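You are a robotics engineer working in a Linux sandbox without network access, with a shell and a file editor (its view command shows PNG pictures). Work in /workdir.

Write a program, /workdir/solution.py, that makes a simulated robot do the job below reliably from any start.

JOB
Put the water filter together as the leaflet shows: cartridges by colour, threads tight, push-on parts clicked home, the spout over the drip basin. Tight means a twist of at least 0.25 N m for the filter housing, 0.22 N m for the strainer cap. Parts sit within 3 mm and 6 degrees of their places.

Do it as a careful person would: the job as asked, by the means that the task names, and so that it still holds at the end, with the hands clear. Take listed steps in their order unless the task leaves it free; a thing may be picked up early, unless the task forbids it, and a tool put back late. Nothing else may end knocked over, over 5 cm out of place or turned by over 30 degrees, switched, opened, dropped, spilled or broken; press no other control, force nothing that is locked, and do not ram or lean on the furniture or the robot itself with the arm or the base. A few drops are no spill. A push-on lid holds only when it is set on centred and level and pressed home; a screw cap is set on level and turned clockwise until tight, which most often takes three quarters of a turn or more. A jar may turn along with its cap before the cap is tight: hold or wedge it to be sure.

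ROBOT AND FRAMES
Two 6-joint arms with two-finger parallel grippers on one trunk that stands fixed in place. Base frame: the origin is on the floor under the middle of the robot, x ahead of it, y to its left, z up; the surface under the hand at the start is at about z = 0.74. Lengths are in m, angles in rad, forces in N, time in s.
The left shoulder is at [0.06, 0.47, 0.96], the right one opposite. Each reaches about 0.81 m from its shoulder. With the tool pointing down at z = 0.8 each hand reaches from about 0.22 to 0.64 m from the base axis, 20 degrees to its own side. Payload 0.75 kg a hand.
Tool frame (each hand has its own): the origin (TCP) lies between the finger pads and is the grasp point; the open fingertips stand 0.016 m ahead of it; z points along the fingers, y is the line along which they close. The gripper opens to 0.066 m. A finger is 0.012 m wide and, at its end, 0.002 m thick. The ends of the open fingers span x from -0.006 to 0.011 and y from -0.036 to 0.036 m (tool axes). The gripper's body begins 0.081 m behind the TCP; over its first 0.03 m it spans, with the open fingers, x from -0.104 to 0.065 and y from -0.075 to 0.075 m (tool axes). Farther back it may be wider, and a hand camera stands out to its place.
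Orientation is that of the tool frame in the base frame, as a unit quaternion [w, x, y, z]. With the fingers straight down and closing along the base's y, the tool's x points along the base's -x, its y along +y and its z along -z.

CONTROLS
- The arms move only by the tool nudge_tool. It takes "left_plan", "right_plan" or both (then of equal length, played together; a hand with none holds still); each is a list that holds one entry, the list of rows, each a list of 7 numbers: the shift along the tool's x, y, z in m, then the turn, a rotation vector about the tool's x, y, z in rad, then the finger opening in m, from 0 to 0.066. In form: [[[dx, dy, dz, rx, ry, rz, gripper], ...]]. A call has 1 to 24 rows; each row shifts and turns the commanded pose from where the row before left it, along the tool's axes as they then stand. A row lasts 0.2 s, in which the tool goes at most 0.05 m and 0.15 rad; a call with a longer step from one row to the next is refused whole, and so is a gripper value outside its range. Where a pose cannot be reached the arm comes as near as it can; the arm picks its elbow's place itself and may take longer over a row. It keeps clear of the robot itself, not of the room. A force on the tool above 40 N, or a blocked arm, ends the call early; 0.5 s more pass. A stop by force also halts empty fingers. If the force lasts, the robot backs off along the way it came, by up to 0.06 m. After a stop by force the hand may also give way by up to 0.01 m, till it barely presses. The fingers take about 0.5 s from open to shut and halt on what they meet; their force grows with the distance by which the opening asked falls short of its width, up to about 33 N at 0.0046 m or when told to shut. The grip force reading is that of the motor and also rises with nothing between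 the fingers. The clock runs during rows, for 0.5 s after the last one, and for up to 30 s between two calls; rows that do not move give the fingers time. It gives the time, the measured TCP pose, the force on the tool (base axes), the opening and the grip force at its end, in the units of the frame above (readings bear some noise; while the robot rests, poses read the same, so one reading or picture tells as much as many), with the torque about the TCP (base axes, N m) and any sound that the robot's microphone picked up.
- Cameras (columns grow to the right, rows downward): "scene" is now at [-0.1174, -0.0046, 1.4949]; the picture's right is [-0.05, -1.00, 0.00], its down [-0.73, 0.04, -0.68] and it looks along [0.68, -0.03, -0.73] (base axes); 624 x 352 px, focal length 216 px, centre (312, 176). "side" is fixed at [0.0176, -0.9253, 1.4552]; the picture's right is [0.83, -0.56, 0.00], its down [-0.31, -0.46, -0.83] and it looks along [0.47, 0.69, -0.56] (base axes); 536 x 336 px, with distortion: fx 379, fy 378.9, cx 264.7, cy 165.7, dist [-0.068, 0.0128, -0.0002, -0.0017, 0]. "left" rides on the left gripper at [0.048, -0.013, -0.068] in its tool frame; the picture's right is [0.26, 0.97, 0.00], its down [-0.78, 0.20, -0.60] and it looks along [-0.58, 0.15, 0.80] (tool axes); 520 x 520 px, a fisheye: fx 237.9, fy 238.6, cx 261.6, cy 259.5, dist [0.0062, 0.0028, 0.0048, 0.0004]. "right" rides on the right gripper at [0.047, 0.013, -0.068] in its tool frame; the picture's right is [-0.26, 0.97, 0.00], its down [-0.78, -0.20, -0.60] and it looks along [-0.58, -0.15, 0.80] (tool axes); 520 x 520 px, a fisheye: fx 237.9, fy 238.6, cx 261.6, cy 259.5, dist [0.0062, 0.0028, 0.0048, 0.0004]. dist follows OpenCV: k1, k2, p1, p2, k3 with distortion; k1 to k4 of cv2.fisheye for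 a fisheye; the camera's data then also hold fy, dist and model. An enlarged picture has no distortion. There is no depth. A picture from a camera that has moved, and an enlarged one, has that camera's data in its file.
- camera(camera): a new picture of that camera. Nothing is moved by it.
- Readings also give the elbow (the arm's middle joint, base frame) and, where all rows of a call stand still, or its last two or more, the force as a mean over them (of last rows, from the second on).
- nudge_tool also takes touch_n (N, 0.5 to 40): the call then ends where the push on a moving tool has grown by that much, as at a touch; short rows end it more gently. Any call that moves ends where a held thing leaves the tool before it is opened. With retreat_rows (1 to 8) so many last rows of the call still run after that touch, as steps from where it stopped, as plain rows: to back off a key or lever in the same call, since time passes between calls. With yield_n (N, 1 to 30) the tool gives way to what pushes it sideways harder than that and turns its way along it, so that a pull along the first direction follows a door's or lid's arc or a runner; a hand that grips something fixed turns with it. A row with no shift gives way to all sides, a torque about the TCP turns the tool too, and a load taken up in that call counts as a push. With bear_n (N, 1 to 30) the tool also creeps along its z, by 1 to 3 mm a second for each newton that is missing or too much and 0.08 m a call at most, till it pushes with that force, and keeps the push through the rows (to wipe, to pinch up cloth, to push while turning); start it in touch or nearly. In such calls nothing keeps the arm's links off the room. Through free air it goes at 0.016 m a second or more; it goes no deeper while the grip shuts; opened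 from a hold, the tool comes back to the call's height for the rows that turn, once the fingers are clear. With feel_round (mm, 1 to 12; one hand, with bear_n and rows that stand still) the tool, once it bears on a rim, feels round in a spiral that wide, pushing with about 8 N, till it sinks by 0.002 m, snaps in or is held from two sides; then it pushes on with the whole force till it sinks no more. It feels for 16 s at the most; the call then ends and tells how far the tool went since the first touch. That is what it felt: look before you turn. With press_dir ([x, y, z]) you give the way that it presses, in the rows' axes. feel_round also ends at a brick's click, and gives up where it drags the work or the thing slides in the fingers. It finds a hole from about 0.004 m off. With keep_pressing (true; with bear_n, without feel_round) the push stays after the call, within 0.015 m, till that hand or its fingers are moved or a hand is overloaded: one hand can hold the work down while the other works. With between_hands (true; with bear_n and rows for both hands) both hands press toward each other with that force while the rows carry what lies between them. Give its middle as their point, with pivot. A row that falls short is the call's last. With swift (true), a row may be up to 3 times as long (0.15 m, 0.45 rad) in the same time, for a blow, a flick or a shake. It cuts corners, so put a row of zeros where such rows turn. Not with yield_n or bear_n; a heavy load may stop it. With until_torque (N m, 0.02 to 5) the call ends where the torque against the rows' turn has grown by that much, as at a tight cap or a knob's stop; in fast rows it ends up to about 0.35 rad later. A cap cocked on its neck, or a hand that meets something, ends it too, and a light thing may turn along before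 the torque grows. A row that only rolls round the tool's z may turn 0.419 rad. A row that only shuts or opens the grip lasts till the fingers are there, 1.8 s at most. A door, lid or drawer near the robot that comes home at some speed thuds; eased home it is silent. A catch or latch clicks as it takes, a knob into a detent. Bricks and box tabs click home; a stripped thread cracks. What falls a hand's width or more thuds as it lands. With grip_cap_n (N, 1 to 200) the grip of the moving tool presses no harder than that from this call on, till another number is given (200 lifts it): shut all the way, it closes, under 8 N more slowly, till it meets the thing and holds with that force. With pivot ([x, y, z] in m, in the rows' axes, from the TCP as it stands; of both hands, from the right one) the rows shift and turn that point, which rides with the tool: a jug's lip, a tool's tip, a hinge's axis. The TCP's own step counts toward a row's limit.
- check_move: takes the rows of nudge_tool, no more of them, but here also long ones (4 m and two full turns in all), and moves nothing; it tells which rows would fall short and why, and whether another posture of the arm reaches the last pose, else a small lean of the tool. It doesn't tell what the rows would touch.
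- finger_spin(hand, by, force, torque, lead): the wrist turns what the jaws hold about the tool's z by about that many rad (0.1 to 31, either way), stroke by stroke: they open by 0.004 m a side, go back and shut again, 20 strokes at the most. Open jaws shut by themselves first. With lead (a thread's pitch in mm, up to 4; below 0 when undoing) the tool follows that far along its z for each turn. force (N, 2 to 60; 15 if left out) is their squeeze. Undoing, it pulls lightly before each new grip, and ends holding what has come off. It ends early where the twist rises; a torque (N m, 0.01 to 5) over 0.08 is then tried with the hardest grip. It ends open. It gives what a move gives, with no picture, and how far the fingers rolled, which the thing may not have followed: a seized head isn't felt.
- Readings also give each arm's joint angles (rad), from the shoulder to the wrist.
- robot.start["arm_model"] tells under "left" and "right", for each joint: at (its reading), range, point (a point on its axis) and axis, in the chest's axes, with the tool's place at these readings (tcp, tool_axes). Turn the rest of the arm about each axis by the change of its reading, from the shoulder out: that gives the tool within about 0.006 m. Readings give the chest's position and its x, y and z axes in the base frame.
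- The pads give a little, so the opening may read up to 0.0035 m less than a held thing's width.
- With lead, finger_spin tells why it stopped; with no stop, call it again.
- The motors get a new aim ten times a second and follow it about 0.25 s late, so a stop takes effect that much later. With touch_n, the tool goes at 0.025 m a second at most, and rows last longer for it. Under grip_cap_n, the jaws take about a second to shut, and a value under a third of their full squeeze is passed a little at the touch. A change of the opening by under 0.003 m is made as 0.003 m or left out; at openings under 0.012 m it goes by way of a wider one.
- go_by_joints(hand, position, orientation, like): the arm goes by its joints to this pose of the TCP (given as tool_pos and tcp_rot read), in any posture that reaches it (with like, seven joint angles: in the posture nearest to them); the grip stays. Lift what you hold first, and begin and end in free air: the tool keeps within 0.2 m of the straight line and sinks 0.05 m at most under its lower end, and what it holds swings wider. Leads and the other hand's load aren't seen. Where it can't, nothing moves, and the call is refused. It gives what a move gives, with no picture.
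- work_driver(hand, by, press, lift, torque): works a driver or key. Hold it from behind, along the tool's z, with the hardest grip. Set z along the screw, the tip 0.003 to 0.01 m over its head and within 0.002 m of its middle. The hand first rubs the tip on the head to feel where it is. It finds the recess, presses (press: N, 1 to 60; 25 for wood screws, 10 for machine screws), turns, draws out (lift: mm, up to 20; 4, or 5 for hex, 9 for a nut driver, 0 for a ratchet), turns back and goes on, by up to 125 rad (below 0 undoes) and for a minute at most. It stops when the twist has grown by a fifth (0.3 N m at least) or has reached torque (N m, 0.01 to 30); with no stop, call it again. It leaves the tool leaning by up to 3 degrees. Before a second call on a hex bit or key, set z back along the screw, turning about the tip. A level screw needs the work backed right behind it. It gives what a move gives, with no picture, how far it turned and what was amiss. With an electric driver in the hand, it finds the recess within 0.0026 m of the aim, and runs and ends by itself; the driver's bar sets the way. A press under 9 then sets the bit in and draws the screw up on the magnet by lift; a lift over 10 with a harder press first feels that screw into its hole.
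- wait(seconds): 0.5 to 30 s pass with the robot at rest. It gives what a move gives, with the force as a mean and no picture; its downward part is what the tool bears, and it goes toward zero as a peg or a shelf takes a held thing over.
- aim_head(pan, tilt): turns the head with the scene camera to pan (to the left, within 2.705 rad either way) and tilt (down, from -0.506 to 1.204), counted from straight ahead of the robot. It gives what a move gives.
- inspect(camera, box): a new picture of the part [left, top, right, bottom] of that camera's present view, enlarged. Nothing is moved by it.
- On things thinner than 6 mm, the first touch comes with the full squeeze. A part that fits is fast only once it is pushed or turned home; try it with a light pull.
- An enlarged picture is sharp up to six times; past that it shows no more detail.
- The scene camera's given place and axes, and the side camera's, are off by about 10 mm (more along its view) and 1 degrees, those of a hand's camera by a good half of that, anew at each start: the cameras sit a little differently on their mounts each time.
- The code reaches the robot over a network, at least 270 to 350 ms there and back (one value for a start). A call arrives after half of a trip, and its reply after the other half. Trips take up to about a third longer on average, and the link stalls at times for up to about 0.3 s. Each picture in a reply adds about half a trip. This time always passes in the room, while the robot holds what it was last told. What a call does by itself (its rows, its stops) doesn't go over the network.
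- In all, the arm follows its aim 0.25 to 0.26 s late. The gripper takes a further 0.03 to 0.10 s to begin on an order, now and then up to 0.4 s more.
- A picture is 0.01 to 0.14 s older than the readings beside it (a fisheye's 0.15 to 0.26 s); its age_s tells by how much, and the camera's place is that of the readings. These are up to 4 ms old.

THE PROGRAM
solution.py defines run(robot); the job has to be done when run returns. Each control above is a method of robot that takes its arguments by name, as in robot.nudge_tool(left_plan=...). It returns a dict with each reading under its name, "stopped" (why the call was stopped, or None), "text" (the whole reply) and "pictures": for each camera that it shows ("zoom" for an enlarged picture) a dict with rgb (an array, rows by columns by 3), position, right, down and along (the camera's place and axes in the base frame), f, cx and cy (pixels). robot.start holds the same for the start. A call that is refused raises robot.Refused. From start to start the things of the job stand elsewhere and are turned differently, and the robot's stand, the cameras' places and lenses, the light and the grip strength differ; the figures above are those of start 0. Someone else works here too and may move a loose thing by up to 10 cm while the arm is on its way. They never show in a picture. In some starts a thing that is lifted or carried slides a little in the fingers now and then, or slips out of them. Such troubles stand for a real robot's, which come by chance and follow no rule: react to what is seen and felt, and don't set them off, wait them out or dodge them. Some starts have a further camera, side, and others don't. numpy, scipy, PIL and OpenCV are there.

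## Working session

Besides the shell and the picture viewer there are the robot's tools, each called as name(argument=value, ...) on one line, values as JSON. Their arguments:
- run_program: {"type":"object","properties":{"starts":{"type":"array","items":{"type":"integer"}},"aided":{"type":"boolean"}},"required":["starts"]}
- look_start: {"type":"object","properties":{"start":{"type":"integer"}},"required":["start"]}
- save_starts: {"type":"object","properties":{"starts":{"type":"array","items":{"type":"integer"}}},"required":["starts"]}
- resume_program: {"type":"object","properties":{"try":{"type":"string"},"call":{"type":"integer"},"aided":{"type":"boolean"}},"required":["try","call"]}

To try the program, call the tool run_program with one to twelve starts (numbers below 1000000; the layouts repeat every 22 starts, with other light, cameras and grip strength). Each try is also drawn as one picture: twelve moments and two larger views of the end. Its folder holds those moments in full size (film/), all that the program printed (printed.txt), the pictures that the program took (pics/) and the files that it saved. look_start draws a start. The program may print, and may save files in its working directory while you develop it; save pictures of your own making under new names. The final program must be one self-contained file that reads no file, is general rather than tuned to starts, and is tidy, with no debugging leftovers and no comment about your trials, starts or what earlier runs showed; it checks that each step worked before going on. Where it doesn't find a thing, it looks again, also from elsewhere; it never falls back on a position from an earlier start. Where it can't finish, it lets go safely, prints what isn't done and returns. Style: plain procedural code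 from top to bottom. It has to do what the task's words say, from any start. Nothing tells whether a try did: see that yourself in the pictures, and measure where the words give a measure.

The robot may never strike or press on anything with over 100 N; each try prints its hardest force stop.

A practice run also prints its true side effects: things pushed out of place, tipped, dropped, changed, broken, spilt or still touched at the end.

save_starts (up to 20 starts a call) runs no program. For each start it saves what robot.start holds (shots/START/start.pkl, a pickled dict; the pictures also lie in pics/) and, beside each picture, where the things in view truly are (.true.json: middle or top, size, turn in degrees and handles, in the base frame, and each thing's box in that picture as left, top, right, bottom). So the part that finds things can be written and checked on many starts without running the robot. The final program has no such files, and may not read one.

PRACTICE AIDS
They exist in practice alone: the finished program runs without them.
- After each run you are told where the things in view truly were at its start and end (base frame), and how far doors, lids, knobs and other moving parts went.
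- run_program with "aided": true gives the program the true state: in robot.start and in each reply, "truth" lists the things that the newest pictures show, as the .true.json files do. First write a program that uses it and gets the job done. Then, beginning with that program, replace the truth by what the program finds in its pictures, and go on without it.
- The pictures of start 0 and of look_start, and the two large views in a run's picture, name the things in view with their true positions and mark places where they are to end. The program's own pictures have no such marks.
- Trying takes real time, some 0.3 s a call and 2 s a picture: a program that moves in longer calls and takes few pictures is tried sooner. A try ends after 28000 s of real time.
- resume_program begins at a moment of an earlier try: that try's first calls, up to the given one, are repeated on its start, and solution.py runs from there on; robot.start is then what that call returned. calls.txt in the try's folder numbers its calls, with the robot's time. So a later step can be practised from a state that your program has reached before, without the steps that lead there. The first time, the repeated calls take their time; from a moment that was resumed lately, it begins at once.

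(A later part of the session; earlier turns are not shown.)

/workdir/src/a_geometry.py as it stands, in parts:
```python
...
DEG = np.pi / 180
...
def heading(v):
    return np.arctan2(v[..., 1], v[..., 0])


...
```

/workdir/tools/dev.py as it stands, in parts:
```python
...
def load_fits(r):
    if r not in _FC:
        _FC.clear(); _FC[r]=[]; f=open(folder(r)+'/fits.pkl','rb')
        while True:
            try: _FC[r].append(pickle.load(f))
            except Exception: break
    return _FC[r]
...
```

```bash
cd /workdir; cat src/g_plan.py; cat exp/trace.py | head -120
```

```text
# ---------------------------------------------------------------- planning: postures, grips and ways

ROOM = dict(parts=[], failed=[])
BACK_OFF, LIFT, REGRIP_COST = 0.055, 0.04, 6
LOWEST, HIGHEST = np.array([-2.9, -1.7, 0.52, -2.7, 0.22, -2.9]), np.array([2.9, 1.185, 2.95, 2.7, 2.08, 2.9])
SPARE = np.array([0, 0.025, 0.15, 0.25, 0.1, 0.1])


def leaning(azimuth, lean):
    """The tool's axes when it points down and, by lean, outwards along azimuth."""
    return rot_z(azimuth) @ rot_y(-lean) @ DOWNWARD


def rest_angles(hand):
    return solve_chain(hand, pose([0.27, -0.62 * SIDE[hand], 1.1], leaning(-35 * DEG * SIDE[hand], 0)))


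def strain(angles, lenient=False):
    """How awkward postures are; infinite where the arm cannot take them. Plans keep a margin that a lenient check gives up."""
    _, _, elbow, forearm, wrist, roll = np.moveaxis(angles, -1, 0)
    fine = ((angles > LOWEST - lenient * SPARE) & (angles < HIGHEST + lenient * SPARE)).all(-1)
    cost = (np.maximum(1 - elbow, 0) / 0.35) ** 2 + (np.maximum(0.55 - wrist, 0) / 0.22) ** 2 + (forearm / 1.8) ** 2 + (roll / 2.8) ** 4
    return np.where(fine, cost, np.inf)


def within_reach(hand, T):
    """Angles for pose T, drawn in towards the shoulder and stood more upright as far as it takes."""
    inward = unit((shoulder(hand) - T[:3, 3]) * [1, 1, 0])
    tried = [(shift + 0.12 * share, pose(T[:3, 3] + shift * inward, turn(share * turn_vector(turn_onto(T[:3, 2], -UP))) @ T[:3, :3]))
             for shift in np.arange(-0.06, 0.4, 0.01) for share in (0, 0.25, 0.5, 1)]
    angles = angles_for(hand, np.array([T for _, T in tried]))
    return angles[np.argmin(np.array([abs(change) for change, _ in tried]) + 0.01 * strain(angles))]


def loose_parts(kind=None):
    return [part for part in ROOM["parts"] if kind in (None, part["kind"]) and not part["on"] and part["kind"] not in FIXTURES]


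def shape_of(part):
    return moved(part["T"], SHAPES[part["kind"]])


def whereabouts(part):
    """Where a part is or, if it has gone missing, where it last was; None if it was never seen."""
    return part["last"] if part["T"] is None else part["T"]


def stand_of(kind):
    return next((part for part in ROOM["parts"] if part["kind"] == STAND.get(kind) and part["T"] is not None), None)


def rests_on(stand, part):
    if stand is None or STAND.get(part["kind"]) != stand["kind"] or whereabouts(part) is None:
        return False
    return any(np.linalg.norm((whereabouts(stand) @ T - whereabouts(part))[:3, 3]) < 0.012 for T in ON_STAND[part["kind"]])


def surroundings(*left_out):
    """The solids of everything on the table, but for some parts and what the hands hold."""
    held = [arm["holds"] for arm in ARMS.values()]
    parts = [part for part in ROOM["parts"] if part["T"] is not None and not any(part is other for other in [*left_out, *held])]
    return TRUNK + moved(ROOM["base"], BASE) + [solid for part in parts for solid in shape_of(part)]


def clearance(tools, balls, solids, floor=TABLE_TOP):
    """For each of a stack of poses, how far the balls that ride with it stay from the solids and the table."""
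    points = apply(tools, balls[:, :3])
    flat = points.reshape(-1, 3)
    gap = flat[:, 2] - floor
    for s in solids:
        near = np.flatnonzero(np.sum((flat - s["T"][:3, 3]) ** 2, 1) < (bulk(s) + 0.075) ** 2)
        gap[near] = np.minimum(gap[near], distance_to([s], flat[near]))
    return (gap.reshape(points.shape[:2]) - balls[:, 3]).min(1)


def part_balls(kind, T=np.eye(4)):
    """Points on a part's surface, as balls of no size."""
    return np.pad(apply(T, surface_points(kind)), ((0, 0), (0, 1)))


def opening_for(width):
    return min(width + 0.018, WIDE_OPEN)


@functools.cache
def grips(kind):
    """All ways to grip a part: the tool's poses in the part's frame, the widths, and what each is good for."""
    found, own = [], [] if kind == "ring" else SHAPES[kind]
    for middle, closing, width, depth, use in grip_lines(kind):
        across = unit(UP - closing[2] * closing) if closing[2] < 0.9 else np.eye(3)[0]
        for sign in (1, -1)[:1 + (len(spins(kind)) == 1)]:
            axes = np.stack([np.cross(sign * closing, -across), sign * closing, -across], 1)
            leans = np.arange(-180, 180, 7.5) * DEG
            to_low_corner = np.clip(leans / (15 * DEG), -1, 1)[:, None] * [0.003 * (kind == "ring"), 0, 0]
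            tools = pose(middle, axes @ rot_y(leans)) @ pose([-FINGER_X, 0, -depth] + to_low_corner)
            balls = hand_balls(opening_for(width))
            room = np.min([clearance(tools @ pose([0, 0, -back]), balls, own, -1) for back in (0, 0.015, 0.03, BACK_OFF)], 0)
            body = np.min([clearance(tools @ pose([0, 0, -back]), balls[20:], own, -1) for back in (0, 0.03, BACK_OFF)], 0)
            found += [(T, width, use) for T in tools[(room > 0.003) & (body > (0.012 if kind == "spout" else 0))]]
    return [np.array(column) for column in zip(*found)]


def tool_costs(hand, tools, width, solids, rise, lenient=False):
    """What it costs to have the tool at each of these poses, to lift it by rise and to back it off with open fingers.

    Poses like one that has already failed in this step cost more, so that another way is tried.
    """
    cost, margin = np.full(len(tools), np.inf), -0.003 if lenient else 0.002
    some = (tools[:, 2, 2] < -0.1) & (abs(tools[:, 2, 1]) < 0.87)
    cost[some] = sum(share * strain(angles_for(hand, T), lenient) for share, T in
                     ((1, tools[some]), (0.3, tools[some] @ pose([0, 0, -BACK_OFF])), (0.5, shifted(tools[some], rise * UP))))
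    some = np.isfinite(cost)
    if some.any():
        at, balls = tools[some], hand_balls(opening_for(width))
        tips = clearance(at, balls[:8], solids)
        body = np.min([clearance(at, balls[8:], solids), clearance(shifted(at, rise / 2 * UP), balls, solids)]
                      + [clearance(at @ pose([0, 0, -back]), balls, solids) for back in (BACK_OFF / 2, BACK_OFF)], 0)
        lean = np.arccos(np.minimum(-at[:, 2, 2], 1))
        cost[some] += (lean / (45 * DEG)) ** 3 + 6 * at[:, 2, 1] ** 2 + 2 * np.maximum(at[:, 2, 0], 0) ** 0.5
        cost[some] += np.where((tips > margin - 0.0055) & (body > margin), (np.maximum(0.016 - body, 0) / 0.008) ** 2, np.inf)
    for off in [inv(T) @ tools for T in ROOM["failed"]]:
        cost += 3 * np.exp(-np.sum(off[:, :3, 3] ** 2, 1) / 0.03 ** 2 - 2 * (4 - np.trace(off, axis1=1, axis2=2)))
    return cost


def grip_costs(hand, kind, T, solids, wanted, rise=LIFT):
    """What each of the wanted grips costs with the part at T, at its best spin; and the tool's pose for it."""
    tools, widths, _ = grips(kind)
    tools = T @ pose(R=rot_z(spins(kind))) @ tools[:, None]
    cost = np.full(tools.shape[:2], np.inf)
    for width in np.unique(widths[wanted]):
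        some = wanted & (widths == width)
        cost[some] = tool_costs(hand, tools[some].reshape(-1, 4, 4), width, solids, rise).reshape(some.sum(), -1)
    return cost.min(1), tools[np.arange(len(cost)), cost.argmin(1)]


def take_costs(part, solids):
    """What each grip on a part costs each hand where the part is, and the tool's poses for them.

    A ring that lies askew on something pops out of a grip across it, so that one is rather taken by its wall.
    """
    kind, uses = part["kind"], grips(part["kind"])[2]
    cost, tools = map(np.array, zip(*[grip_costs(hand, kind, part["T"], solids, uses != TURNING, lift_for(part)) for hand in SIDE]))
    return cost + (kind == "ring") * np.where(uses == MOVING, 4, 16 * (part["T"][2, 2] < np.cos(6 * DEG))), tools


def seat_of(part):
    return ROOM["base"] @ part["seat"]


def seatings(part):
    """The poses in which a part may be put on, each with its cost: spout and elbow can be swivelled once they are on."""
    yaws = dict(spout=(0, 30, 60, 90, 120), elbow=(0, -45, 45, 90)).get(part["kind"], (0,))
    return [(seat_of(part) @ pose(R=rot_z(yaw * DEG)), (2.5 + abs(yaw) / 45) * (yaw != 0)) for yaw in yaws]


def headroom(part):
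    """How high over its seat a part is brought in."""
    return HEADROOM.get(part["kind"], part["sink"] + 0.03)


def lift_for(part):
    """How far a part is lifted when it is taken: right off its seat if it is on there."""
    on_seat = "seat" in part and np.linalg.norm((part["T"] - seat_of(part))[:2, 3]) < 0.02
    return max(headroom(part), LIFT) if on_seat else LIFT


def upright(T):
    return T[2, 2] > 0.9


def resting_places(kind, lying, solids):
    """Free places where a part can be set down between two grips, standing or lying."""
    ways = [T[:3, :3] for T in ways_to_rest(kind, lying)[::(6 if kind == "spout" else 3) if lying else 2]]
    count = 1 if lying else 8 if len(ways) == 1 else 3
    places = []
    for R in ways:
        spots = shifted(on_table(kind, R), grid_of(np.arange(0.24, 0.6, 0.03), np.arange(-0.42, 0.43, 0.03)))
        free = clearance(spots, part_balls(kind), solids, -1)
        worth = np.minimum(free, 0.06) - 0.1 * np.hypot(spots[:, 0, 3] - 0.36, spots[:, 1, 3])
        chosen = []
        for k in np.argsort(-worth):
            if free[k] > 0.02 and len(chosen) < count and all(np.linalg.norm(spots[k, :3, 3] - T[:3, 3]) > 0.07 for T in chosen):
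                chosen.append(spots[k])
        places += chosen
    return places


def places_for(part, solids):
    """Free places for a part: standing, and also lying if it lies now or can't stand."""
    standing = resting_places(part["kind"], False, solids)
    return standing + ([] if standing and upright(part["T"]) else resting_places(part["kind"], True, solids))


def mounting_costs(kind):
    """What each grip costs for putting a part on: parts pivot in a slanting grip.

    The spout also pivots in a grip across its bend, and hides its seat from a camera that is on top of the hand.
    """
    tools = grips(kind)[0]
    slant, across = np.arccos(np.clip(-tools[:, 2, 2], -1, 1)) / DEG, np.arcsin(np.minimum(abs(tools[:, 1, 1]), 1)) / DEG
    if kind == "spout":
        return (np.maximum(slant - 53, 0) / 6) ** 2 + (np.maximum(across - 20, 0) / 15) ** 2 + 16 * (tools[:, 2, 0] > 0)
    return (np.maximum(slant - 45, 0) / 6) ** 2


def plan_grip(part):
    """The next move of a part: the hand, the tool's pose, the grip's width, where to set it down (None: on its seat), the cost."""
    kind, solids = part["kind"], surroundings(part)
    if kind == "ring" and stand_of(kind) is not None:
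        solids = solids + moved(stand_of(kind)["T"], RIB_ENDS)
    _, widths, uses = grips(kind)
    here, tools = take_costs(part, solids)
    if np.isinf(here.min()):
        return None
    onward = np.min([[grip_costs(hand, kind, T, solids, uses == MOUNTING, headroom(part))[0] + extra for hand in SIDE]
                     for T, extra in seatings(part)], 0) + mounting_costs(kind)
    via, places = np.full(onward.shape, -1), []
    if (here + onward).min() > (100 if kind == "spout" and upright(part["T"]) else REGRIP_COST + 1):
        places = places_for(part, solids)
        useful = np.isfinite(here).any(0) | (uses == MOUNTING) | (uses == MOVING) & (kind == "elbow")
        there = np.array([[grip_costs(hand, kind, T, solids, useful)[0] for hand in SIDE] for T in places])
        for _ in range(2 if places else 0):
            through = there + (there + onward).min((1, 2), keepdims=True) + REGRIP_COST
            via = np.where(through.min(0) < onward, through.argmin(0), via)
            onward = np.minimum(onward, through.min(0))
    best = np.unravel_index(np.argmin(here + onward), here.shape)
    if np.isinf(here[best] + onward[best]):
        return None
    return list(SIDE)[best[0]], tools[best], widths[best[1]], places[via[best]] if via[best] >= 0 else None, (here + onward)[best]


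def way_clearance(hand, path, solids):
    """How far the hand, what it holds and the forearm stay from everything along a path of angles."""
    arm = ARMS[hand]
    balls = hand_balls(max(arm["gap"], arm["opening"]))
    if arm["holds"] is not None:
        balls = np.vstack([balls, part_balls(arm["holds"]["kind"], arm["grip"])])
    joints = chain(hand, path)[1] + arm["faults"][12:15]
    forearm = pose(joints[:, 3], np.eye(3)), pose((joints[:, 3] + joints[:, 2]) / 2, np.eye(3))
    return np.min([clearance(true_pose(hand, path), balls, solids)]
                  + [clearance(T, np.array([[0, 0, 0, 0.045]]), solids) for T in forearm], 0)


def plan_way(hand, goal):
    """Joint angles to pass on the way to the angles goal: straight there if that is clear, else over the top."""
    start, solids = ARMS[hand]["angles"], surroundings()
    ends = true_pose(hand, np.array([start, goal]))
    ways = [[start, goal]]
    for height in (0.86, 0.92, 0.98, 1.05, 1.12):
        for inward in (0, 0.1):
            over = [within_reach(hand, shifted(T, max(height - T[2, 3], 0) * UP + inward * unit((shoulder(hand) - T[:3, 3]) * [1, 1, 0])))
                    for T in ends]
            ways += [[start, over[0], goal], [start, over[1], goal], [start, *over, goal]]
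    at_ends = np.minimum(way_clearance(hand, np.array([start, goal]), solids), 0.03)
    best = (-np.inf, None)
    for way in ways:
        path = np.vstack([np.linspace(a, b, int(abs(b - a).max() / 0.06) + 8) for a, b in zip(way, way[1:])])
        places = true_pose(hand, path)[:, :3, 3]
        wanted = np.min([np.minimum(end + 0.3 * np.linalg.norm(places - T[:3, 3], axis=1), 0.03) for end, T in zip(at_ends, ends)], 0)
        short = (way_clearance(hand, path, solids) - wanted).min()
        if short > -0.002:
            return way
        best = max(best, (short, way), key=lambda option: option[0])
    return best[1]


def travel(robot, hand, angles):
    """Takes the hand to these angles, clear of everything; the other arm makes way first.

    Over many calls the commanded pose drifts from the noted aim; where the arm shows that, the aim is set anew.
    """
    for other in ARMS:
        if other != hand:
            park(robot, other)
    arm, way = ARMS[hand], plan_way(hand, angles)
    pace, bias = 1.0 if arm["holds"] is None else 0.8, arm["bias"]
    reply = follow(robot, hand, np.vstack([joint_line(hand, a, b, pace) for a, b in zip(way, way[1:]) if abs(b - a).max() > 1e-4]))
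    if not reply["stopped"] and abs(arm["angles"] - angles + bias).max() > 0.035:
        settle_aim(robot, hand, angles - lag(hand, angles, 0))


def park(robot, hand):
    if abs(ARMS[hand]["angles"] - rest_angles(hand)).max() < 0.1:
        return
    way = plan_way(hand, rest_angles(hand))
    follow(robot, hand, np.vstack([joint_line(hand, a, b) for a, b in zip(way, way[1:])]), rest=0)
    settle_aim(robot, hand, rest_angles(hand))
# ---- development only: tracing of the steps
LOWERLOG = open('lowerlog.txt', 'w', buffering=1)
def tru(kind, T):
    robot = DEV['robot']
    if not robot.truth or T is None: return ''
    c = [t for t in robot.truth if NAMES.get(t['name']) == kind]
    if not c: return 'true?'
    t = min(c, key=lambda t: np.linalg.norm(np.array(t['centre']) - T[:3, 3]))
    return 'true %d %d %d t%d y%d' % (*np.round(np.array(t['centre']) * 1e3), t['tilt'], t['yaw'])
def fm(v, k=1e3, f='%.1f'): return '(' + ' '.join(f % x for x in np.ravel(v) * k) + ')'
def at_(T): return 'None' if T is None else fm(T[:3, 3], f='%.0f') + ('' if T[2, 2] > 0.995 else 't%d' % (np.arccos(T[2, 2]) / DEG))
def traced(name, before=None):
    def deco(after):
        f = globals()[name]
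        def g(*a, **kw):
            b = before(*a, **kw) if before else None
            t0 = time.process_time(); r = f(*a, **kw); DEV['dt'] = time.process_time() - t0; DEV['b'] = b
            try: line = after(r, *a, **kw)
            except Exception: line = traceback.format_exc()
            if line is not None: say('[%d %ds] %s %s' % (DEV['robot'].n, DEV['robot'].clock, name, line))
            return r
        globals()[name] = g
    return deco
def ori(hand, T): return '%d/%d' % (np.arccos(-T[2, 2]) / DEG, wrap(heading(T[:3, 2]) - heading(T[:3, 3] - shoulder(hand))) / DEG)
@traced('find_base')
def _(r, robot): return '%s %s %.1f' % (r, at_(ROOM.get('base')), heading(ROOM['base'][:3, 0]) / DEG if r else 0)
@traced('learn_arm')
def _(r, robot, h):
    arm = ARMS[h]; DEV['fits'] = h == 'right'
    return '%s %s n%d rms %s off %s stand %s' % (h, r, len(arm['sightings']), fm(learn_faults(h).std(0), 1) if r else '', fm(arm['faults'][:6], 1 / DEG), fm(arm['faults'][12:15]))
@traced('survey', lambda robot: [p['T'] for p in ROOM['parts']])
def _(r, robot): return '%.0fs ' % DEV['dt'] + ' '.join('%s%s' % (p['kind'], at_(p['T'])) for p, T in zip(ROOM['parts'], DEV['b']) if p['T'] is None or (T is not None and p['T'] is not T) or (T is None and DEV.get('fits')))
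@traced('find_again')
def _(r, robot, part): return '%s %s' % (part['kind'], at_(part['T']))
@traced('plan_grip')
def _(r, part): return part['kind'] + ' ' + at_(part['T']) + (' NONE' if r is None else ' %s w%d %s via %s c%.1f' % (r[0], r[2] * 1e3, ori(r[0], r[1]), None if r[3] is None else at_(r[3]), r[4])) + (' %.0fs' % DEV['dt'] if DEV['dt'] > 5 else '')
@traced('shift_part', lambda robot, part, *a: part['T'])
def _(r, robot, part, *a): return '%s %s %s -> %s' % (r, part['kind'], at_(DEV['b']), at_(part['T']))
@traced('plan_drawing')
def _(r, part, solids): DEV['drawing'] = 'NONE' if r is None else '%s %s w%d %s' % (r[0], ori(r[0], r[1]), r[2] * 1e3, fm(r[3][:2], f='%.0f'))
@traced('draw', lambda robot, part: (part['T'], tru(part['kind'], part['T'])))
def _(r, robot, part): return '%s %s %s %s -> %s %s' % (part['kind'], DEV['drawing'], at_(DEV['b'][0]), DEV['b'][1], at_(part['T']), tru(part['kind'], DEV['b'][0]))
@traced('locate', lambda robot, hand, part: part['T'])
def _(r, robot, hand, part): return None if r and np.linalg.norm((part['T'] - DEV['b'])[:3, 3]) < 0.008 else '%s %s -> %s' % (r, at_(DEV['b']), at_(part['T']))
@traced('take')
def _(r, robot, hand, part, at, width): return '%s gap %.1f %s' % (r, ARMS[hand]['gap'] * 1e3, tru(part['kind'], at)) if not r or abs(ARMS[hand]['gap'] - width + 0.002) > 0.003 else None
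@traced('still_held', lambda robot, hand: ARMS[hand]['holds'])
def _(r, robot, hand): return 'LOST' if DEV['b'] is not None and not r else None
@traced('slide')
def _(r, robot, hand, *goals, **kw): return None if r else 'HELD BACK %s' % fm((tool(hand) - goals[-1])[:3, 3])
@traced('see_grip', lambda hand, views: ARMS[hand]['grip'])
def _(r, hand, views):
    d = difference(ARMS[hand]['grip'], DEV['b'])
    if np.linalg.norm(d[:3]) > 0.0025 or np.linalg.norm(d[3:]) > 3 * DEG: return '%s%s' % (fm(d[:3]), fm(d[3:], 1 / DEG))
@traced('see_base', lambda hand, views: ROOM['base'])
def _(r, hand, views):
    if r is DEV['b']: return 'HIDDEN'
    d = difference(r, DEV['b'])
    if np.linalg.norm(d[:3]) > 0.005 or abs(d[5]) > 1.5 * DEG: return '%s %s' % (fm(d[:3]), fm(d[3:], 1 / DEG))
@traced('line_up', lambda robot, *a: robot.n)
def _(r, robot, hand, seat, *a):
    DEV['lined'] = '%s c%d' % (ori(hand, tool(hand)), robot.n - DEV['b'])
    if r is not None:
        part = ARMS[hand]['holds']; nominal = r @ inv(seat) @ part['seat']
        DEV['hover'] = (part, true_at(part['kind'], r), level_axes(hand, r), (nominal - held_pose(hand))[:3, 3])
    return 'NONE' if r is None else None
def true_at(kind, T):
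    c = [np.array(t['centre']) for t in DEV['robot'].truth or [] if NAMES.get(t['name']) == kind]
    return min(c, key=lambda p: np.linalg.norm(p - T[:3, 3])) if c else None
_still_to_go = still_to_go
def still_to_go(hand, T):
    r = _still_to_go(hand, T); DEV.setdefault('togo', []).append(r); return r
@traced('lower', lambda robot, hand, T: (DEV.update(togo=[]), ARMS[hand]['holds'])[1])
def _(r, robot, hand, T):
    part, g = DEV['b'], DEV['togo']
    print(robot.n, part['kind'], hand, DEV['lined'], '%.1f' % (r * 1e3), *[fm(x) for x in g], file=LOWERLOG)
    return '%s %.1f of %.0f %s %s' % (DEV['lined'], r * 1e3, part['sink'] * 1e3, ''.join(fm(x) for x in g[:2] + g[2:][-1:]), tru(part['kind'], T) if r > 0.003 else '')
@traced('seated')
def _(r, robot, hand, part, *a):
    hover, now = DEV.pop('hover', [None]), true_at(part['kind'], seat_of(part))
    bias = ' bias %s' % fm(np.vstack([hover[2], UP]) @ (now - hover[1] - hover[3])) if r and hover[0] is part and now is not None and hover[1] is not None else ''
    return '%s %s %s%s' % (r, None if part['T'] is None else fm((part['T'] - seat_of(part))[:3, 3]) + ' t%.1f turn %.0f' % (np.arccos(min(part['T'][2, 2], 1)) / DEG, turn_left(part) / DEG), tru(part['kind'], seat_of(part)), bias)
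@traced('widest_swing')
def _(r, part, angle): return 'NONE' if r is None else '%s w%d n%d %s..%s' % (r[0], r[1] * 1e3, len(r[2]) - 1, ori(r[0], ROOM['base'] @ r[2][0]), ori(r[0], ROOM['base'] @ r[2][-1]))
@traced('pressing_pose')
def _(r, part): return 'NONE' if r is None else r[0] + ' ' + ori(r[0], ROOM['base'] @ r[1])
@traced('push')
def _(r, robot, hand, point, force):
    c = CALLS[-2]['reply']; return '%d F %s moved %s' % (force, fm(c[hand + '_ft_force'], 1, '%.0f'), fm(np.array(c[hand + '_tool_pos']) - CALLS[-3]['reply'].get(hand + '_tool_pos', 0)))
@traced('stroke')
def _(r, robot, hand, *a):
    c = [c for c in CALLS[-3:] if 'until_torque' in c['kw']][-1]['reply']
    DEV.setdefault('strokes', []).append('%d%s:%d' % (r[0] / DEG, '!' * bool(r[1]), 100 * c[hand + '_torque'][2]))
@traced('screwed_down')
def _(r, robot, hand, part): return '%.1f after %s base %s %.1f %s' % (r * 1e3, ' '.join(DEV.pop('strokes', [])), fm((ROOM['base'] - ROOM['home'])[:2, 3]), heading((inv(ROOM['home']) @ ROOM['base'])[:3, 0]) / DEG, tru(part['kind'], seat_of(part)))
@traced('screw_tight')
def _(r, robot, part): return None if r else 'FAILED ' + ' '.join(DEV.pop('strokes', []))
@traced('press_home')
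def _(r, robot, part): return '%s %s' % (r, tru(part['kind'], seat_of(part)))
@traced('put_down', lambda robot, hand, place=None: ARMS[hand]['holds'])
def _(r, robot, hand, place=None): return at_(DEV['b']['T'])
@traced('mount_part')
def _(r, robot, part): checkpoint(robot); return '%s %s =====' % (part['kind'], r)
@traced('get_ready')
def _(r, robot): checkpoint(robot); return '%s =====' % r
_run = run
def run(robot):
    robot = DEV['robot'] = Logged(robot)
    try: _run(robot)
    except Exception: say(traceback.format_exc()); print('CRASH', traceback.format_exc()[-600:])
    finally: FITFILE.close(); say('end [%d] %ds cpu %d' % (robot.n, robot.clock, time.process_time())); dump()
PATIENCE = 3800
@traced('undone_steps')
def _(r, robot): return '%s %s' % ([s[0] for s in r], ' '.join(fm((p['T'] - seat_of(p))[:3, 3]) for p in ROOM['parts'] if p['kind'] in ('basin', 'grid')))
```

```bash
cd /workdir; sed -n 1,30p runs/031_start170/log.txt | cut -c1-220; echo ------; grep -n "ring\|locate\|survey" runs/031_start158/log.txt | head -30 | cut -c1-220; cat tools/dev.py | head -60; cat tools/pics.py
```

```text
[7 12s] find_base True (558 -58 774) 0.6
[13 12s] survey 49s 
[30 81s] learn_arm left True n8 rms (0.2 0.3 0.3 0.2 0.2 0.3) off (0.8 0.1 0.4 -0.5 0.0 2.3) stand (-5.4 8.0 0.9)
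[49 125s] learn_arm right True n8 rms (0.1 0.2 0.2 0.2 0.2 0.2) off (1.0 0.1 -0.2 -0.3 0.9 -1.5) stand (5.9 5.3 -0.1)
[51 136s] get_ready True =====
[51 136s] plan_grip ring (479 -521 758) right w58 37/38 via None c5.2
[51 136s] plan_grip ring (478 -443 758) right w58 37/147 via None c5.5
[51 136s] plan_grip ring (477 -365 759) right w58 37/-43 via None c4.9
[51 136s] plan_grip ring (477 -365 759) right w58 37/-43 via None c4.9
[53 145s] locate False (477 -365 759) -> None
[53 145s] take False gap 65.9 true 475 -377 759 t0 y-90
[61 153s] survey 12s board(478 -443 740) ring(481 -522 756)
[61 153s] find_again ring (481 -522 756)
[61 153s] plan_grip ring (481 -522 756) right w58 37/-132 via None c5.4
[64 174s] locate False (481 -522 756) -> (481 -367 760)
[64 174s] take False gap 65.9 true 475 -533 759 t0 y-90
[64 174s] plan_grip ring (481 -367 760) right w58 36/127 via None c4.8
[68 191s] locate False (481 -367 760) -> None
[68 191s] take False gap 65.9 true 475 -377 759 t0 y-90
[77 201s] survey 10s board(479 -444 740) ring(480 -521 757)
[77 201s] find_again ring (480 -521 757)
[77 201s] plan_grip ring (480 -521 757) right w58 37/39 via None c5.1
[80 223s] locate False (480 -521 757) -> None
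[80 223s] take False gap 65.9 true 475 -533 759 t0 y-90
[88 232s] survey 10s board(480 -443 738) ring(481 -367 754)
[88 232s] find_again ring (481 -367 754)
[88 232s] plan_grip ring (481 -367 754) right w58 37/-153 via None c5.8
[95 264s] take True gap 28.3 true 476 -380 798 t0 y-90
[108 290s] lower 37/5 c3 2.0 of 15 (1.6 3.4 23.2)(1.6 -0.1 22.8)(1.6 -0.4 2.0) 
[113 295s] seated True (1.0 -0.1 0.0) t0.0 turn -10 true 560 15 776 t0 y101 bias (-0.9 0.1 0.2)
------
2:[13 12s] survey 45s 
6:[51 137s] plan_grip ring (453 -482 758) right w58 0/110 via (270 -60 742) c8.5 7s
7:[51 137s] plan_grip ring (432 -328 758) right w58 0/92 via (270 -60 742) c8.5 6s
8:[51 137s] plan_grip ring (442 -405 758) right w58 0/102 via (270 -60 742) c8.5 6s
9:[51 137s] plan_grip ring (442 -405 758) right w58 0/102 via (270 -60 742) c8.5 7s
12:[73 205s] plan_grip ring (267 -60 742) left w58 14/-21 via None c1.9
13:[79 223s] locate False (267 -60 742) -> (218 -30 742)
15:[79 223s] plan_grip ring (218 -30 742) left w58 22/-88 via None c5.6
20:[111 280s] mount_part ring True =====
21:[111 280s] plan_grip ring (453 -484 758) right w58 37/-141 via None c5.1
22:[111 280s] plan_grip ring (432 -330 759) right w58 37/-42 via None c5.2
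23:[111 280s] plan_grip ring (453 -484 758) right w58 37/-141 via None c5.1
24:[116 297s] locate False (453 -484 758) -> (427 -329 760)
26:[116 297s] plan_grip ring (427 -329 760) right w58 37/137 via None c5.1
27:[120 314s] locate False (427 -329 760) -> None
29:[129 326s] survey 4s ring(452 -482 759)
30:[129 326s] find_again ring (452 -482 759)
31:[129 326s] plan_grip ring (452 -482 759) right w58 37/41 via None c5.9
32:[132 341s] locate False (452 -482 759) -> None
34:[141 351s] survey 3s ring(432 -328 758)
35:[141 351s] find_again ring (432 -328 758)
36:[141 351s] plan_grip ring (432 -328 758) right w58 36/-43 via None c5.1
48:[200 451s] survey 4s ring(555 22 776)
49:[200 451s] find_again ring (555 22 776)
51:[204 465s] mount_part ring True =====
52:[204 465s] plan_grip ring (454 -487 762) right w58 22/46 via None c2.6
56:[230 517s] mount_part ring True =====
95:[545 1230s] survey 4s housing(362 -2 766)t89
153:[976 2113s] survey 11s 
import glob,pickle,sys,os,json
_src=''.join(open(f).read()+'\n' for f in sorted(glob.glob('/workdir/src/*.py')))
exec(compile(_src,'built','exec'),globals())
np.set_printoptions(precision=4,suppress=True,linewidth=200)
def load_pic(path):
    path=path.replace('.png','').replace('.json','')
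    p=json.load(open(path+'.json'))
    for k in('position','right','down','along'): p[k]=np.array(p[k])
    p['rgb']=cv2.imread(path+'.png')[:,:,::-1].copy()
    return p
def overlay(view,solids,others=(),scale=2,gain=1.3,crop=False,img=None,col=(0,255,0)):
    im=cv2.resize(np.uint8(np.clip(view['image']*gain,0,255)),None,fx=scale,fy=scale,interpolation=cv2.INTER_CUBIC) if img is None else img
    e=visible_edges(view,solids,list(others))
    for p,s in zip(e['pixels'],e['step']):
        q=(p+0.5)*scale-0.5
        cv2.circle(im,(int(round(q[0]*16)),int(round(q[1]*16))),12,col if not np.isnan(s[0]) else (255,0,255),-1,cv2.LINE_AA,4)
    if crop and len(e['pixels']):
        lo=np.maximum((e['pixels'].min(0)-15)*scale,0).astype(int); hi=((e['pixels'].max(0)+15)*scale).astype(int)
        im=im[lo[1]:hi[1],lo[0]:hi[0]]
    return im
def sheet(ims,out,cols=3,size=None):
    if size: ims=[cv2.resize(i,None,fx=size/max(i.shape[:2]),fy=size/max(i.shape[:2]),interpolation=cv2.INTER_AREA) for i in ims]
    h=max(i.shape[0] for i in ims); w=max(i.shape[1] for i in ims); rows=(len(ims)+cols-1)//cols
    W=np.zeros((h*rows,w*cols,3),np.uint8)
    for k,i in enumerate(ims): W[(k//cols)*h:(k//cols)*h+i.shape[0],(k%cols)*w:(k%cols)*w+i.shape[1]]=i
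    cv2.imwrite(out,W[:,:,::-1])
def folder(r): return '/workdir/runs/'+r.replace('_','_start')
_FC={}
def load_fits(r):
    if r not in _FC:
        _FC.clear(); _FC[r]=[]; f=open(folder(r)+'/fits.pkl','rb')
        while True:
            try: _FC[r].append(pickle.load(f))
            except Exception: break
    return _FC[r]
def load_fit(r,k):
    F=dict(load_fits(r)[k]); F['views']=[dict(make_view(load_pic(pic_of(r,v['tag'].split('_')[0]))),**v) for v in F['views']]; return F
def load_ck(r,n):
    arms,room,_,heard=pickle.load(open(folder(r)+'/ck_%d.pkl'%n,'rb')); ARMS.update(arms); ROOM.update(room); HEARD.update(heard)
sys.path.insert(0,'/workdir/tools'); from picmap import pic_of
def survey_view(r,first):
    """the mosaic of a survey whose first tile is this call; needs ROOM['scene_error']"""
    return classify(mosaic([scene_view(load_pic(pic_of(r,first+k))) for k in range(6)]))
import sys,glob,cv2,numpy as np
sys.path.insert(0,'/workdir/tools'); from picmap import pic_of
# pics.py size cols run_start:call ...
S=int(sys.argv[1]); ims=[]
for a in sys.argv[3:]:
    r,ns=a.split(':')
    for n in ns.split(','):
        f=pic_of(r,n); im=cv2.imread(f)
        if im.shape[0]==im.shape[1]: im=im[::-1,::-1]
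        im=cv2.convertScaleAbs(cv2.resize(im,None,fx=S/max(im.shape),fy=S/max(im.shape),interpolation=cv2.INTER_AREA),alpha=1.3); cv2.putText(im,'%s:%s'%(r,n),(3,14),0,0.45,(0,255,255),1,cv2.LINE_AA); ims.append(im)
c=int(sys.argv[2]); W=np.zeros((S*((len(ims)+c-1)//c),S*c,3),np.uint8)
for k,i in enumerate(ims): W[k//c*S:k//c*S+i.shape[0],k%c*S:k%c*S+i.shape[1]]=i
cv2.imwrite('/workdir/view/a.png',W)
```

```bash
cd /workdir; python3 tools/pics.py 520 3 031_170:53,63,68,80,90 031_158:120 && echo ok; cat tools/showfit.py; sed -n 1,80p exp/devlog.py
```

```text
ok
exec(open('/workdir/tools/dev.py').read())
# showfit.py size cols run_start:k[:viewindex][c] ...   (c = crop)
ims=[]
for a in sys.argv[3:]:
    crop=a.endswith('c'); a=a.rstrip('c').split(':')
    F=load_fit(a[0],int(a[1])); v=F['views'][int(a[2]) if len(a)>2 else -1]
    S=int(sys.argv[1]); sol=moved(F['result'][0],F['solids']); sc=S/520
    if crop:
        e=visible_edges(v,sol,F['others'])['pixels']
        if len(e): sc=min(4,S/(np.ptp(e,axis=0).max()+30))
    im=overlay(v,sol,F['others'],scale=sc,crop=crop)[::-1,::-1].copy()
    cv2.putText(im,'%s:%s %.2f'%(a[0],a[1],F['result'][1]),(3,14),0,0.45,(255,255,0),1,cv2.LINE_AA); ims.append(im)
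sheet(ims,'/workdir/view/a.png',int(sys.argv[2]))
# ---- development only: logging
import pickle, time, os, traceback
np.set_printoptions(precision=4, suppress=True, linewidth=220)
CALLS, DEV = [], {}
LOG = open('log.txt', 'w', buffering=1)
FITLOG = open('fitlog.txt', 'w', buffering=1)
FITFILE = open('fits.pkl', 'wb')
def say(*a): print(*a, file=LOG)
class Logged:
    def __init__(self, robot):
        self.robot, self.start, self.Refused, self.n, self.clock = robot, robot.start, robot.Refused, 0, 0
        self.truth = robot.start.get('truth')
    def __getattr__(self, name):
        f = getattr(self.robot, name)
        def call(**kw):
            try: r = f(**kw)
            except self.Refused as e:
                say('   [%d]' % self.n, name, 'REFUSED', str(e)[:200]); raise
            self.n += 1
            if r.get('truth') is not None: self.truth = r['truth']
            if 'clock' in r: self.clock = r['clock']
            for c, p in (r.get('pictures') or {}).items(): p['tag'] = '%03d_%s' % (self.n, c)
            CALLS.append(dict(n=self.n, name=name, kw=kw, reply={k: v for k, v in r.items() if k != 'pictures'}, aim={h: ARMS[h].get('aim') for h in ARMS}, way={h: ARMS[h]['way'].copy() for h in ARMS}))
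            stop = str(r.get('stopped') or '')
            if (stop and 'torque grew' not in stop) or r.get('heard') or 'out of reach' in r.get('text', ''):
                say('   [%d]' % self.n, name, 'stopped=%s' % stop[:90] if stop else '', 'heard=%s' % r.get('heard') if r.get('heard') else '', 'OUT OF REACH' if 'out of reach' in r.get('text', '') else '')
            return r
        return call
def dump(name='calls.pkl', what=None):
    pickle.dump(CALLS if what is None else what, open(name, 'wb'))
_make_view = make_view
def make_view(picture): return dict(_make_view(picture), tag=picture.get('tag'))
_fit = fit
def fit(views, solids, others, centre, freedom, reach=12, rounds=3):
    r = _fit(views, solids, others, centre, freedom, reach, rounds)
    DEV['lastfit'] = r
    if 'tool' in views[0] and DEV.get('fits'):
        k = DEV['k'] = DEV.get('k', -1) + 1
        import sys
        pickle.dump(dict(n=DEV['robot'].n, views=[{a: b for a, b in v.items() if a not in ('image', 'fits', 'usable')} for v in views], solids=solids, others=others, centre=centre, freedom=freedom, reach=reach, result=r), FITFILE); FITFILE.flush()
        print('fit %d call %d %s/%s: %d solids share %.2f n %.0f' % (k, DEV['robot'].n, sys._getframe(2).f_code.co_name, sys._getframe(1).f_code.co_name, len(solids), r[1], r[2]), 'move', mm(apply(r[0], centre) - centre), np.round(turn_vector(r[0][:3, :3]) / DEG, 1), file=FITLOG)
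    return r
def mm(v): return np.round(np.asarray(v) * 1e3, 1)
def checkpoint(robot):
    slim = lambda lens: {k: v for k, v in lens.items() if k not in ('fits', 'image')}
    dump('ck_%d.pkl' % robot.n, ({h: dict(a, lens=slim(a['lens'])) for h, a in ARMS.items()}, dict(ROOM, scene_lens=slim(ROOM['scene_lens'])), robot.n, HEARD)); dump()
def restore(robot, path):
    arms, room, robot.n, heard = pickle.load(open(path, 'rb')); ARMS.update(arms); ROOM.update(room); HEARD.update(heard)
NAMES={'seal ring':'ring','sediment cartridge':'sediment','carbon cartridge':'carbon','membrane cartridge':'membrane','gauze strainer':'gauze','drip basin':'basin','drip grid':'grid','filter housing':'housing','strainer cap':'cap','inlet elbow':'elbow','tap knob':'knob','swan-neck spout':'spout'}
```

View /workdir/view/a.png

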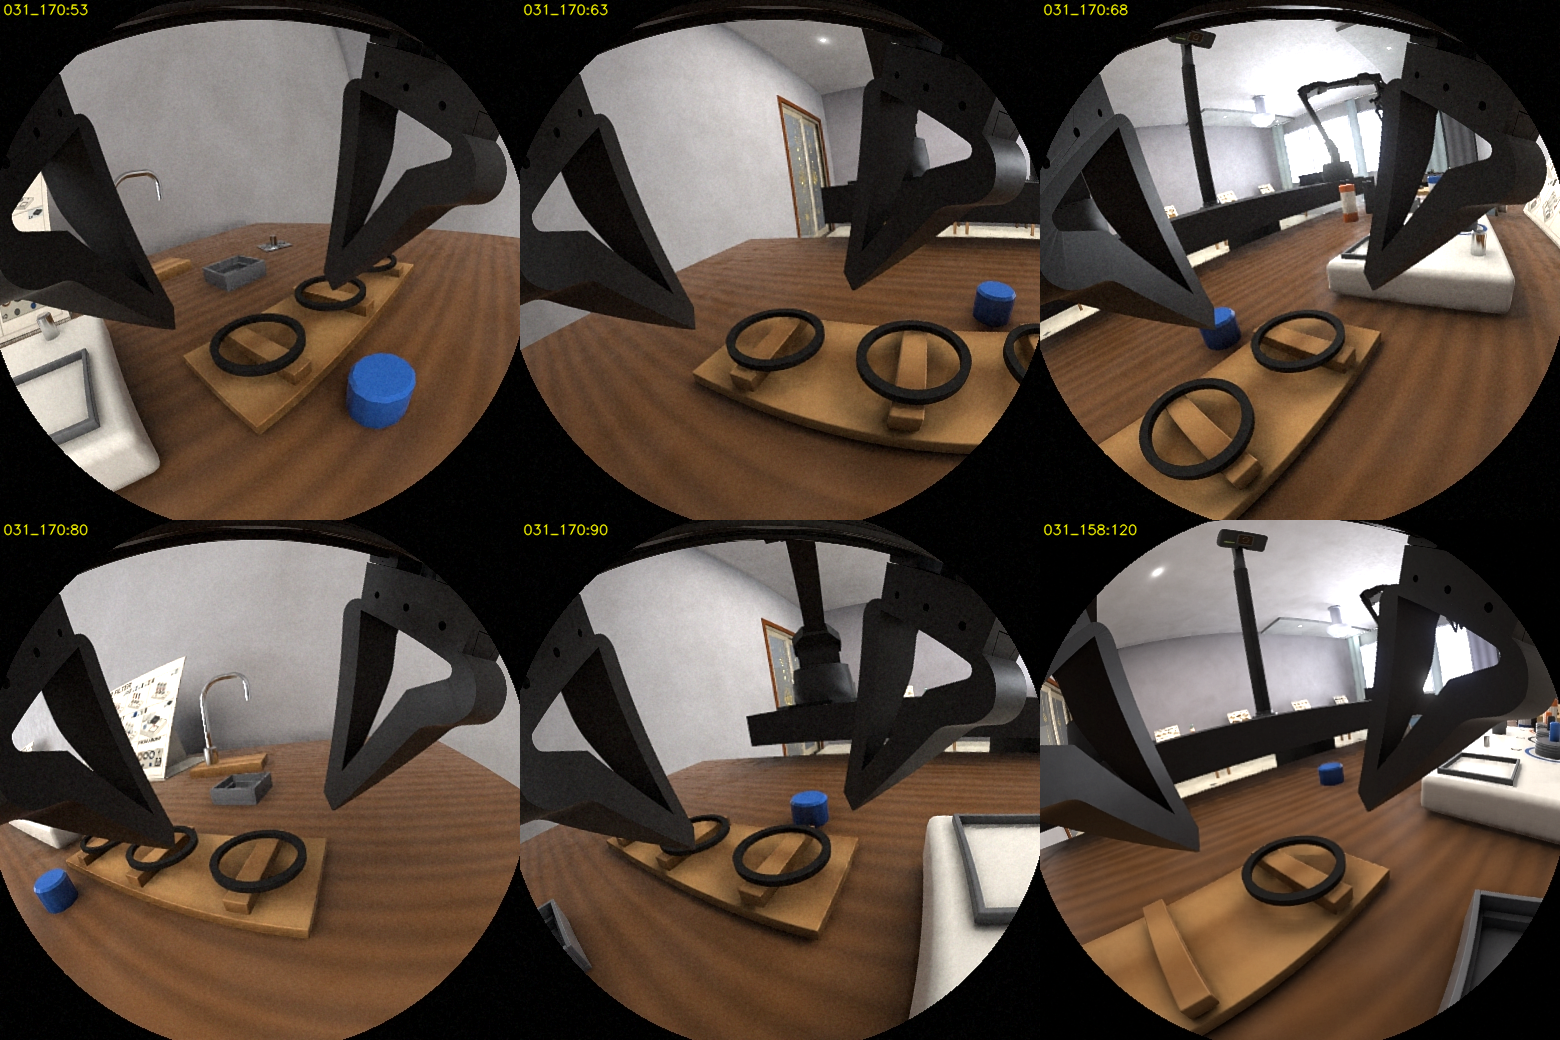

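```bash
cd /workdir; grep -E "call (53|63|64|68|80) " runs/031_start170/fitlog.txt | cut -c1-150 | head -50
```

```text
fit 0 call 53 find_part/verify: 7 solids share 0.57 n 375 move [ 3.2 -2.8  0.5] [ 0.  -0.2  0.5]
fit 1 call 53 spot/verify: 7 solids share 0.57 n 375 move [0.6 3.  0.3] [ 0.1 -0.3  0.6]
fit 2 call 53 spot/verify: 7 solids share 0.57 n 374 move [3.5 3.1 0.4] [ 0.1 -0.3  0.6]
fit 3 call 53 spot/verify: 7 solids share 0.57 n 373 move [ 9.6 -0.5  0.2] [-0.2  0.1  7. ]
fit 4 call 53 spot/verify: 7 solids share 0.57 n 376 move [-2.3  0.1 -0.2] [ 0.2 -0.3  1.5]
fit 5 call 53 spot/verify: 7 solids share 0.57 n 374 move [-5.9  0.1 -0.3] [ 0.3 -0.4 -4.4]
fit 6 call 53 spot/verify: 7 solids share 0.57 n 376 move [5.4 0.2 0. ] [ 0.2 -0.2  1.4]
fit 7 call 53 spot/verify: 7 solids share 0.49 n 201 move [-3.2 -1.6 -0.4] [ 0.5 -0.3 -2.6]
fit 8 call 53 spot/verify: 7 solids share 0.49 n 203 move [ 4.4  2.2 -0.3] [ 0.4 -0.3  3. ]
fit 9 call 53 spot/verify: 7 solids share 0.39 n 231 move [-2.6  1.7 -0.4] [ 0.2  0.  -2.6]
fit 10 call 53 spot/verify: 7 solids share 0.34 n 408 move [-2.4 -1.8 -0.1] [ 0.3 -0.1 -1.4]
fit 11 call 53 find_part/verify: 1 solids share 0.94 n 6 move [-1.3  0.1 -0.2] [-0. -0.  0.]
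fit 12 call 53 find_part/verify: 1 solids share 0.94 n 6 move [-1.  -0.1 -0.1] [-0. -0.  0.]
fit 13 call 53 spot/verify: 1 solids share 0.82 n 6 move [-0.5 -1.8  0.5] [ 0.  0. -0.]
fit 14 call 53 spot/verify: 1 solids share 0.93 n 6 move [ 1.3 -1.1  0.5] [ 0.  0. -0.]
fit 15 call 53 spot/verify: 1 solids share 0.00 n 0 move [0. 0. 0.] [0. 0. 0.]
fit 16 call 63 find_part/verify: 7 solids share 0.53 n 436 move [-0.3  0.5  2.2] [-1.  -0.6 -0.2]
fit 17 call 63 spot/verify: 7 solids share 0.54 n 432 move [5.8 0.4 2.3] [-1.  -0.7 -0.3]
fit 18 call 63 spot/verify: 7 solids share 0.54 n 435 move [-3.1  6.4  2.3] [-1.  -0.7 -0.3]
fit 19 call 63 spot/verify: 7 solids share 0.63 n 415 move [ 2.1 -1.9 -0.3] [-0.5 -0.2  0.6]
fit 20 call 63 spot/verify: 7 solids share 0.53 n 438 move [ 2.1 -0.6  1.7] [-0.9 -0.5  6.7]
fit 21 call 63 spot/verify: 7 solids share 0.53 n 436 move [-1.8 -0.6  1.7] [-0.9 -0.6  6.7]
fit 22 call 63 spot/verify: 7 solids share 0.63 n 415 move [ 6.1 -1.9 -0.3] [-0.5 -0.1  0.6]
fit 23 call 63 spot/verify: 7 solids share 0.49 n 498 move [ 0.8 -1.7  1.6] [ 0.7 -0.2 -3. ]
fit 24 call 63 spot/verify: 7 solids share 0.13 n 499 move [-0.4 -0.3  2.8] [0.3 0.2 0.5]
fit 25 call 63 spot/verify: 7 solids share 0.34 n 461 move [ 3.6 -0.4  0.6] [0.  0.  0.1]
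fit 26 call 63 spot/verify: 7 solids share 0.12 n 531 move [ 4.  -1.7  1.9] [ 0.6  0.1 -0.8]
fit 27 call 63 find_part/verify: 1 solids share 0.92 n 30 move [-0.6  1.9  2.1] [-0.8  0.2 -0. ]
fit 28 call 63 find_part/verify: 1 solids share 0.93 n 29 move [-1.   1.5  3. ] [-1.  1. -0.]
fit 29 call 64 locate/fit_part: 1 solids share 0.87 n 78 move [-0.1  0.3  0.2] [ 0.5 -0.3  0. ]
fit 30 call 68 find_part/verify: 7 solids share 0.65 n 366 move [-0.9  0.9  0.2] [ 0.  -0.   1.1]
fit 31 call 68 spot/verify: 7 solids share 0.65 n 366 move [-0.9  0.9  0.2] [ 0.  -0.   1.1]
fit 32 call 68 spot/verify: 7 solids share 0.65 n 366 move [11.   0.9  0.1] [0.  0.1 1. ]
fit 33 call 68 spot/verify: 7 solids share 0.56 n 460 move [0.3 0.9 0.1] [-0.2  0.   0.6]
fit 34 call 68 spot/verify: 7 solids share 0.56 n 457 move [8.2 1.  0.1] [-0.2  0.1 -5.4]
fit 35 call 68 spot/verify: 7 solids share 0.36 n 478 move [-4.9 -2.1  0.4] [-0.  -0.2  3.8]
fit 36 call 68 spot/verify: 7 solids share 0.15 n 309 move [-0.7 -0.  -0.8] [0.  0.3 1.8]
fit 37 call 68 spot/verify: 7 solids share 0.37 n 449 move [ 0.3 -1.5  0.6] [ 0.2  0.2 -0. ]
fit 38 call 68 spot/verify: 7 solids share 0.15 n 311 move [ 1.8  3.4 -1.4] [-0.2 -0.1  6.3]
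fit 39 call 68 spot/verify: 7 solids share 0.16 n 439 move [-3.8  0.7  0.4] [-0.2 -0.   9.5]
fit 40 call 68 spot/verify: 7 solids share 0.47 n 465 move [-6.3  2.5 -0.9] [0.8 0.  5.8]
fit 41 call 68 find_part/verify: 1 solids share 0.36 n 47 move [ 6.8  5.  -0.1] [-3.6  3.1 -0. ]
fit 42 call 68 find_part/verify: 1 solids share 0.36 n 45 move [ 6.9  3.7 -2.3] [-1.3  3.  -0. ]
fit 43 call 68 spot/verify: 1 solids share 0.22 n 58 move [ 2.1 -1.1 -0.6] [ 6.3 -0.7 -0.2]
fit 44 call 80 find_part/verify: 7 solids share 0.51 n 364 move [4.2 0.4 1.2] [-0.2 -0.3 -0.2]
fit 45 call 80 spot/verify: 7 solids share 0.50 n 365 move [-1.4 -2.5  1.1] [-0.2 -0.4 -0.4]
fit 46 call 80 spot/verify: 7 solids share 0.45 n 356 move [-1.1  2.  -1.5] [ 0.5 -0.4  1.3]
fit 47 call 80 spot/verify: 7 solids share 0.52 n 345 move [-5.6  2.2 -1.7] [ 0.9 -1.   6.5]
fit 48 call 80 spot/verify: 7 solids share 0.47 n 361 move [ 4.1 -4.8  0.6] [-0.1 -0.4 -4.2]
fit 49 call 80 spot/verify: 7 solids share 0.41 n 187 move [ 7.9 -2.6  1.3] [-0.6  0.2 -5.9]
```

```bash
cd /workdir; cat > /tmp/chk.py <<'EOF'
exec(open('/workdir/tools/dev.py').read())
F=load_fits('031_170')
for k in list(range(0,7))+[11]+list(range(16,23))+[27]:
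    T=F[k]['result'][0]@F[k]['solids'][0]['T']
    print(k,F[k]['n'],np.round(T[:3,3]*1e3),round(heading(T[:3,0])/DEG))
EOF
python3 /tmp/chk.py; cat tools/ed.py
```

```text
0 53 [ 481. -445.  742.] 1
1 53 [ 482. -446.  742.] 2
2 53 [ 482. -445.  742.] 2
3 53 [ 482. -446.  743.] -179
4 53 [ 482. -446.  742.] 1
5 53 [ 482. -446.  742.] 2
6 53 [ 481. -445.  743.] 1
11 53 [ 482. -524.  759.] -179
16 63 [ 478. -442.  744.] -179
17 63 [ 478. -442.  744.] -179
18 63 [ 478. -442.  744.] -179
19 63 [ 482. -448.  742.] 1
20 63 [ 478. -442.  744.] -179
21 63 [ 478. -442.  744.] -179
22 63 [ 482. -448.  742.] 1
27 63 [ 481. -368.  760.] 1
import glob
def _find(a):
    hits=[p for p in sorted(glob.glob('/workdir/src/*.py')) if a in open(p).read()]
    assert len(hits)==1,(hits,a); return hits[0]
def sub(a,b,p=None):
    p=p or _find(a); s=open(p).read(); assert s.count(a)==1,(s.count(a),p,a); open(p,'w').write(s.replace(a,b))
def between(a,b,new,p=None):
    p=p or _find(a); s=open(p).read(); i=s.index(a); j=s.index(b,i+1) if b else len(s); open(p,'w').write(s[:i]+new+s[j:])
def redef(name,new):
    """replaces the def called name"""
    import re
    p=_find('def %s('%name); s=open(p).read(); i=s.index('def %s('%name); m=re.search(r'\n\n\n(?=\S)',s[i:]); j=i+m.start() if m else len(s.rstrip())
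    open(p,'w').write(s[:i]+new.strip('\n')+s[j:])
```

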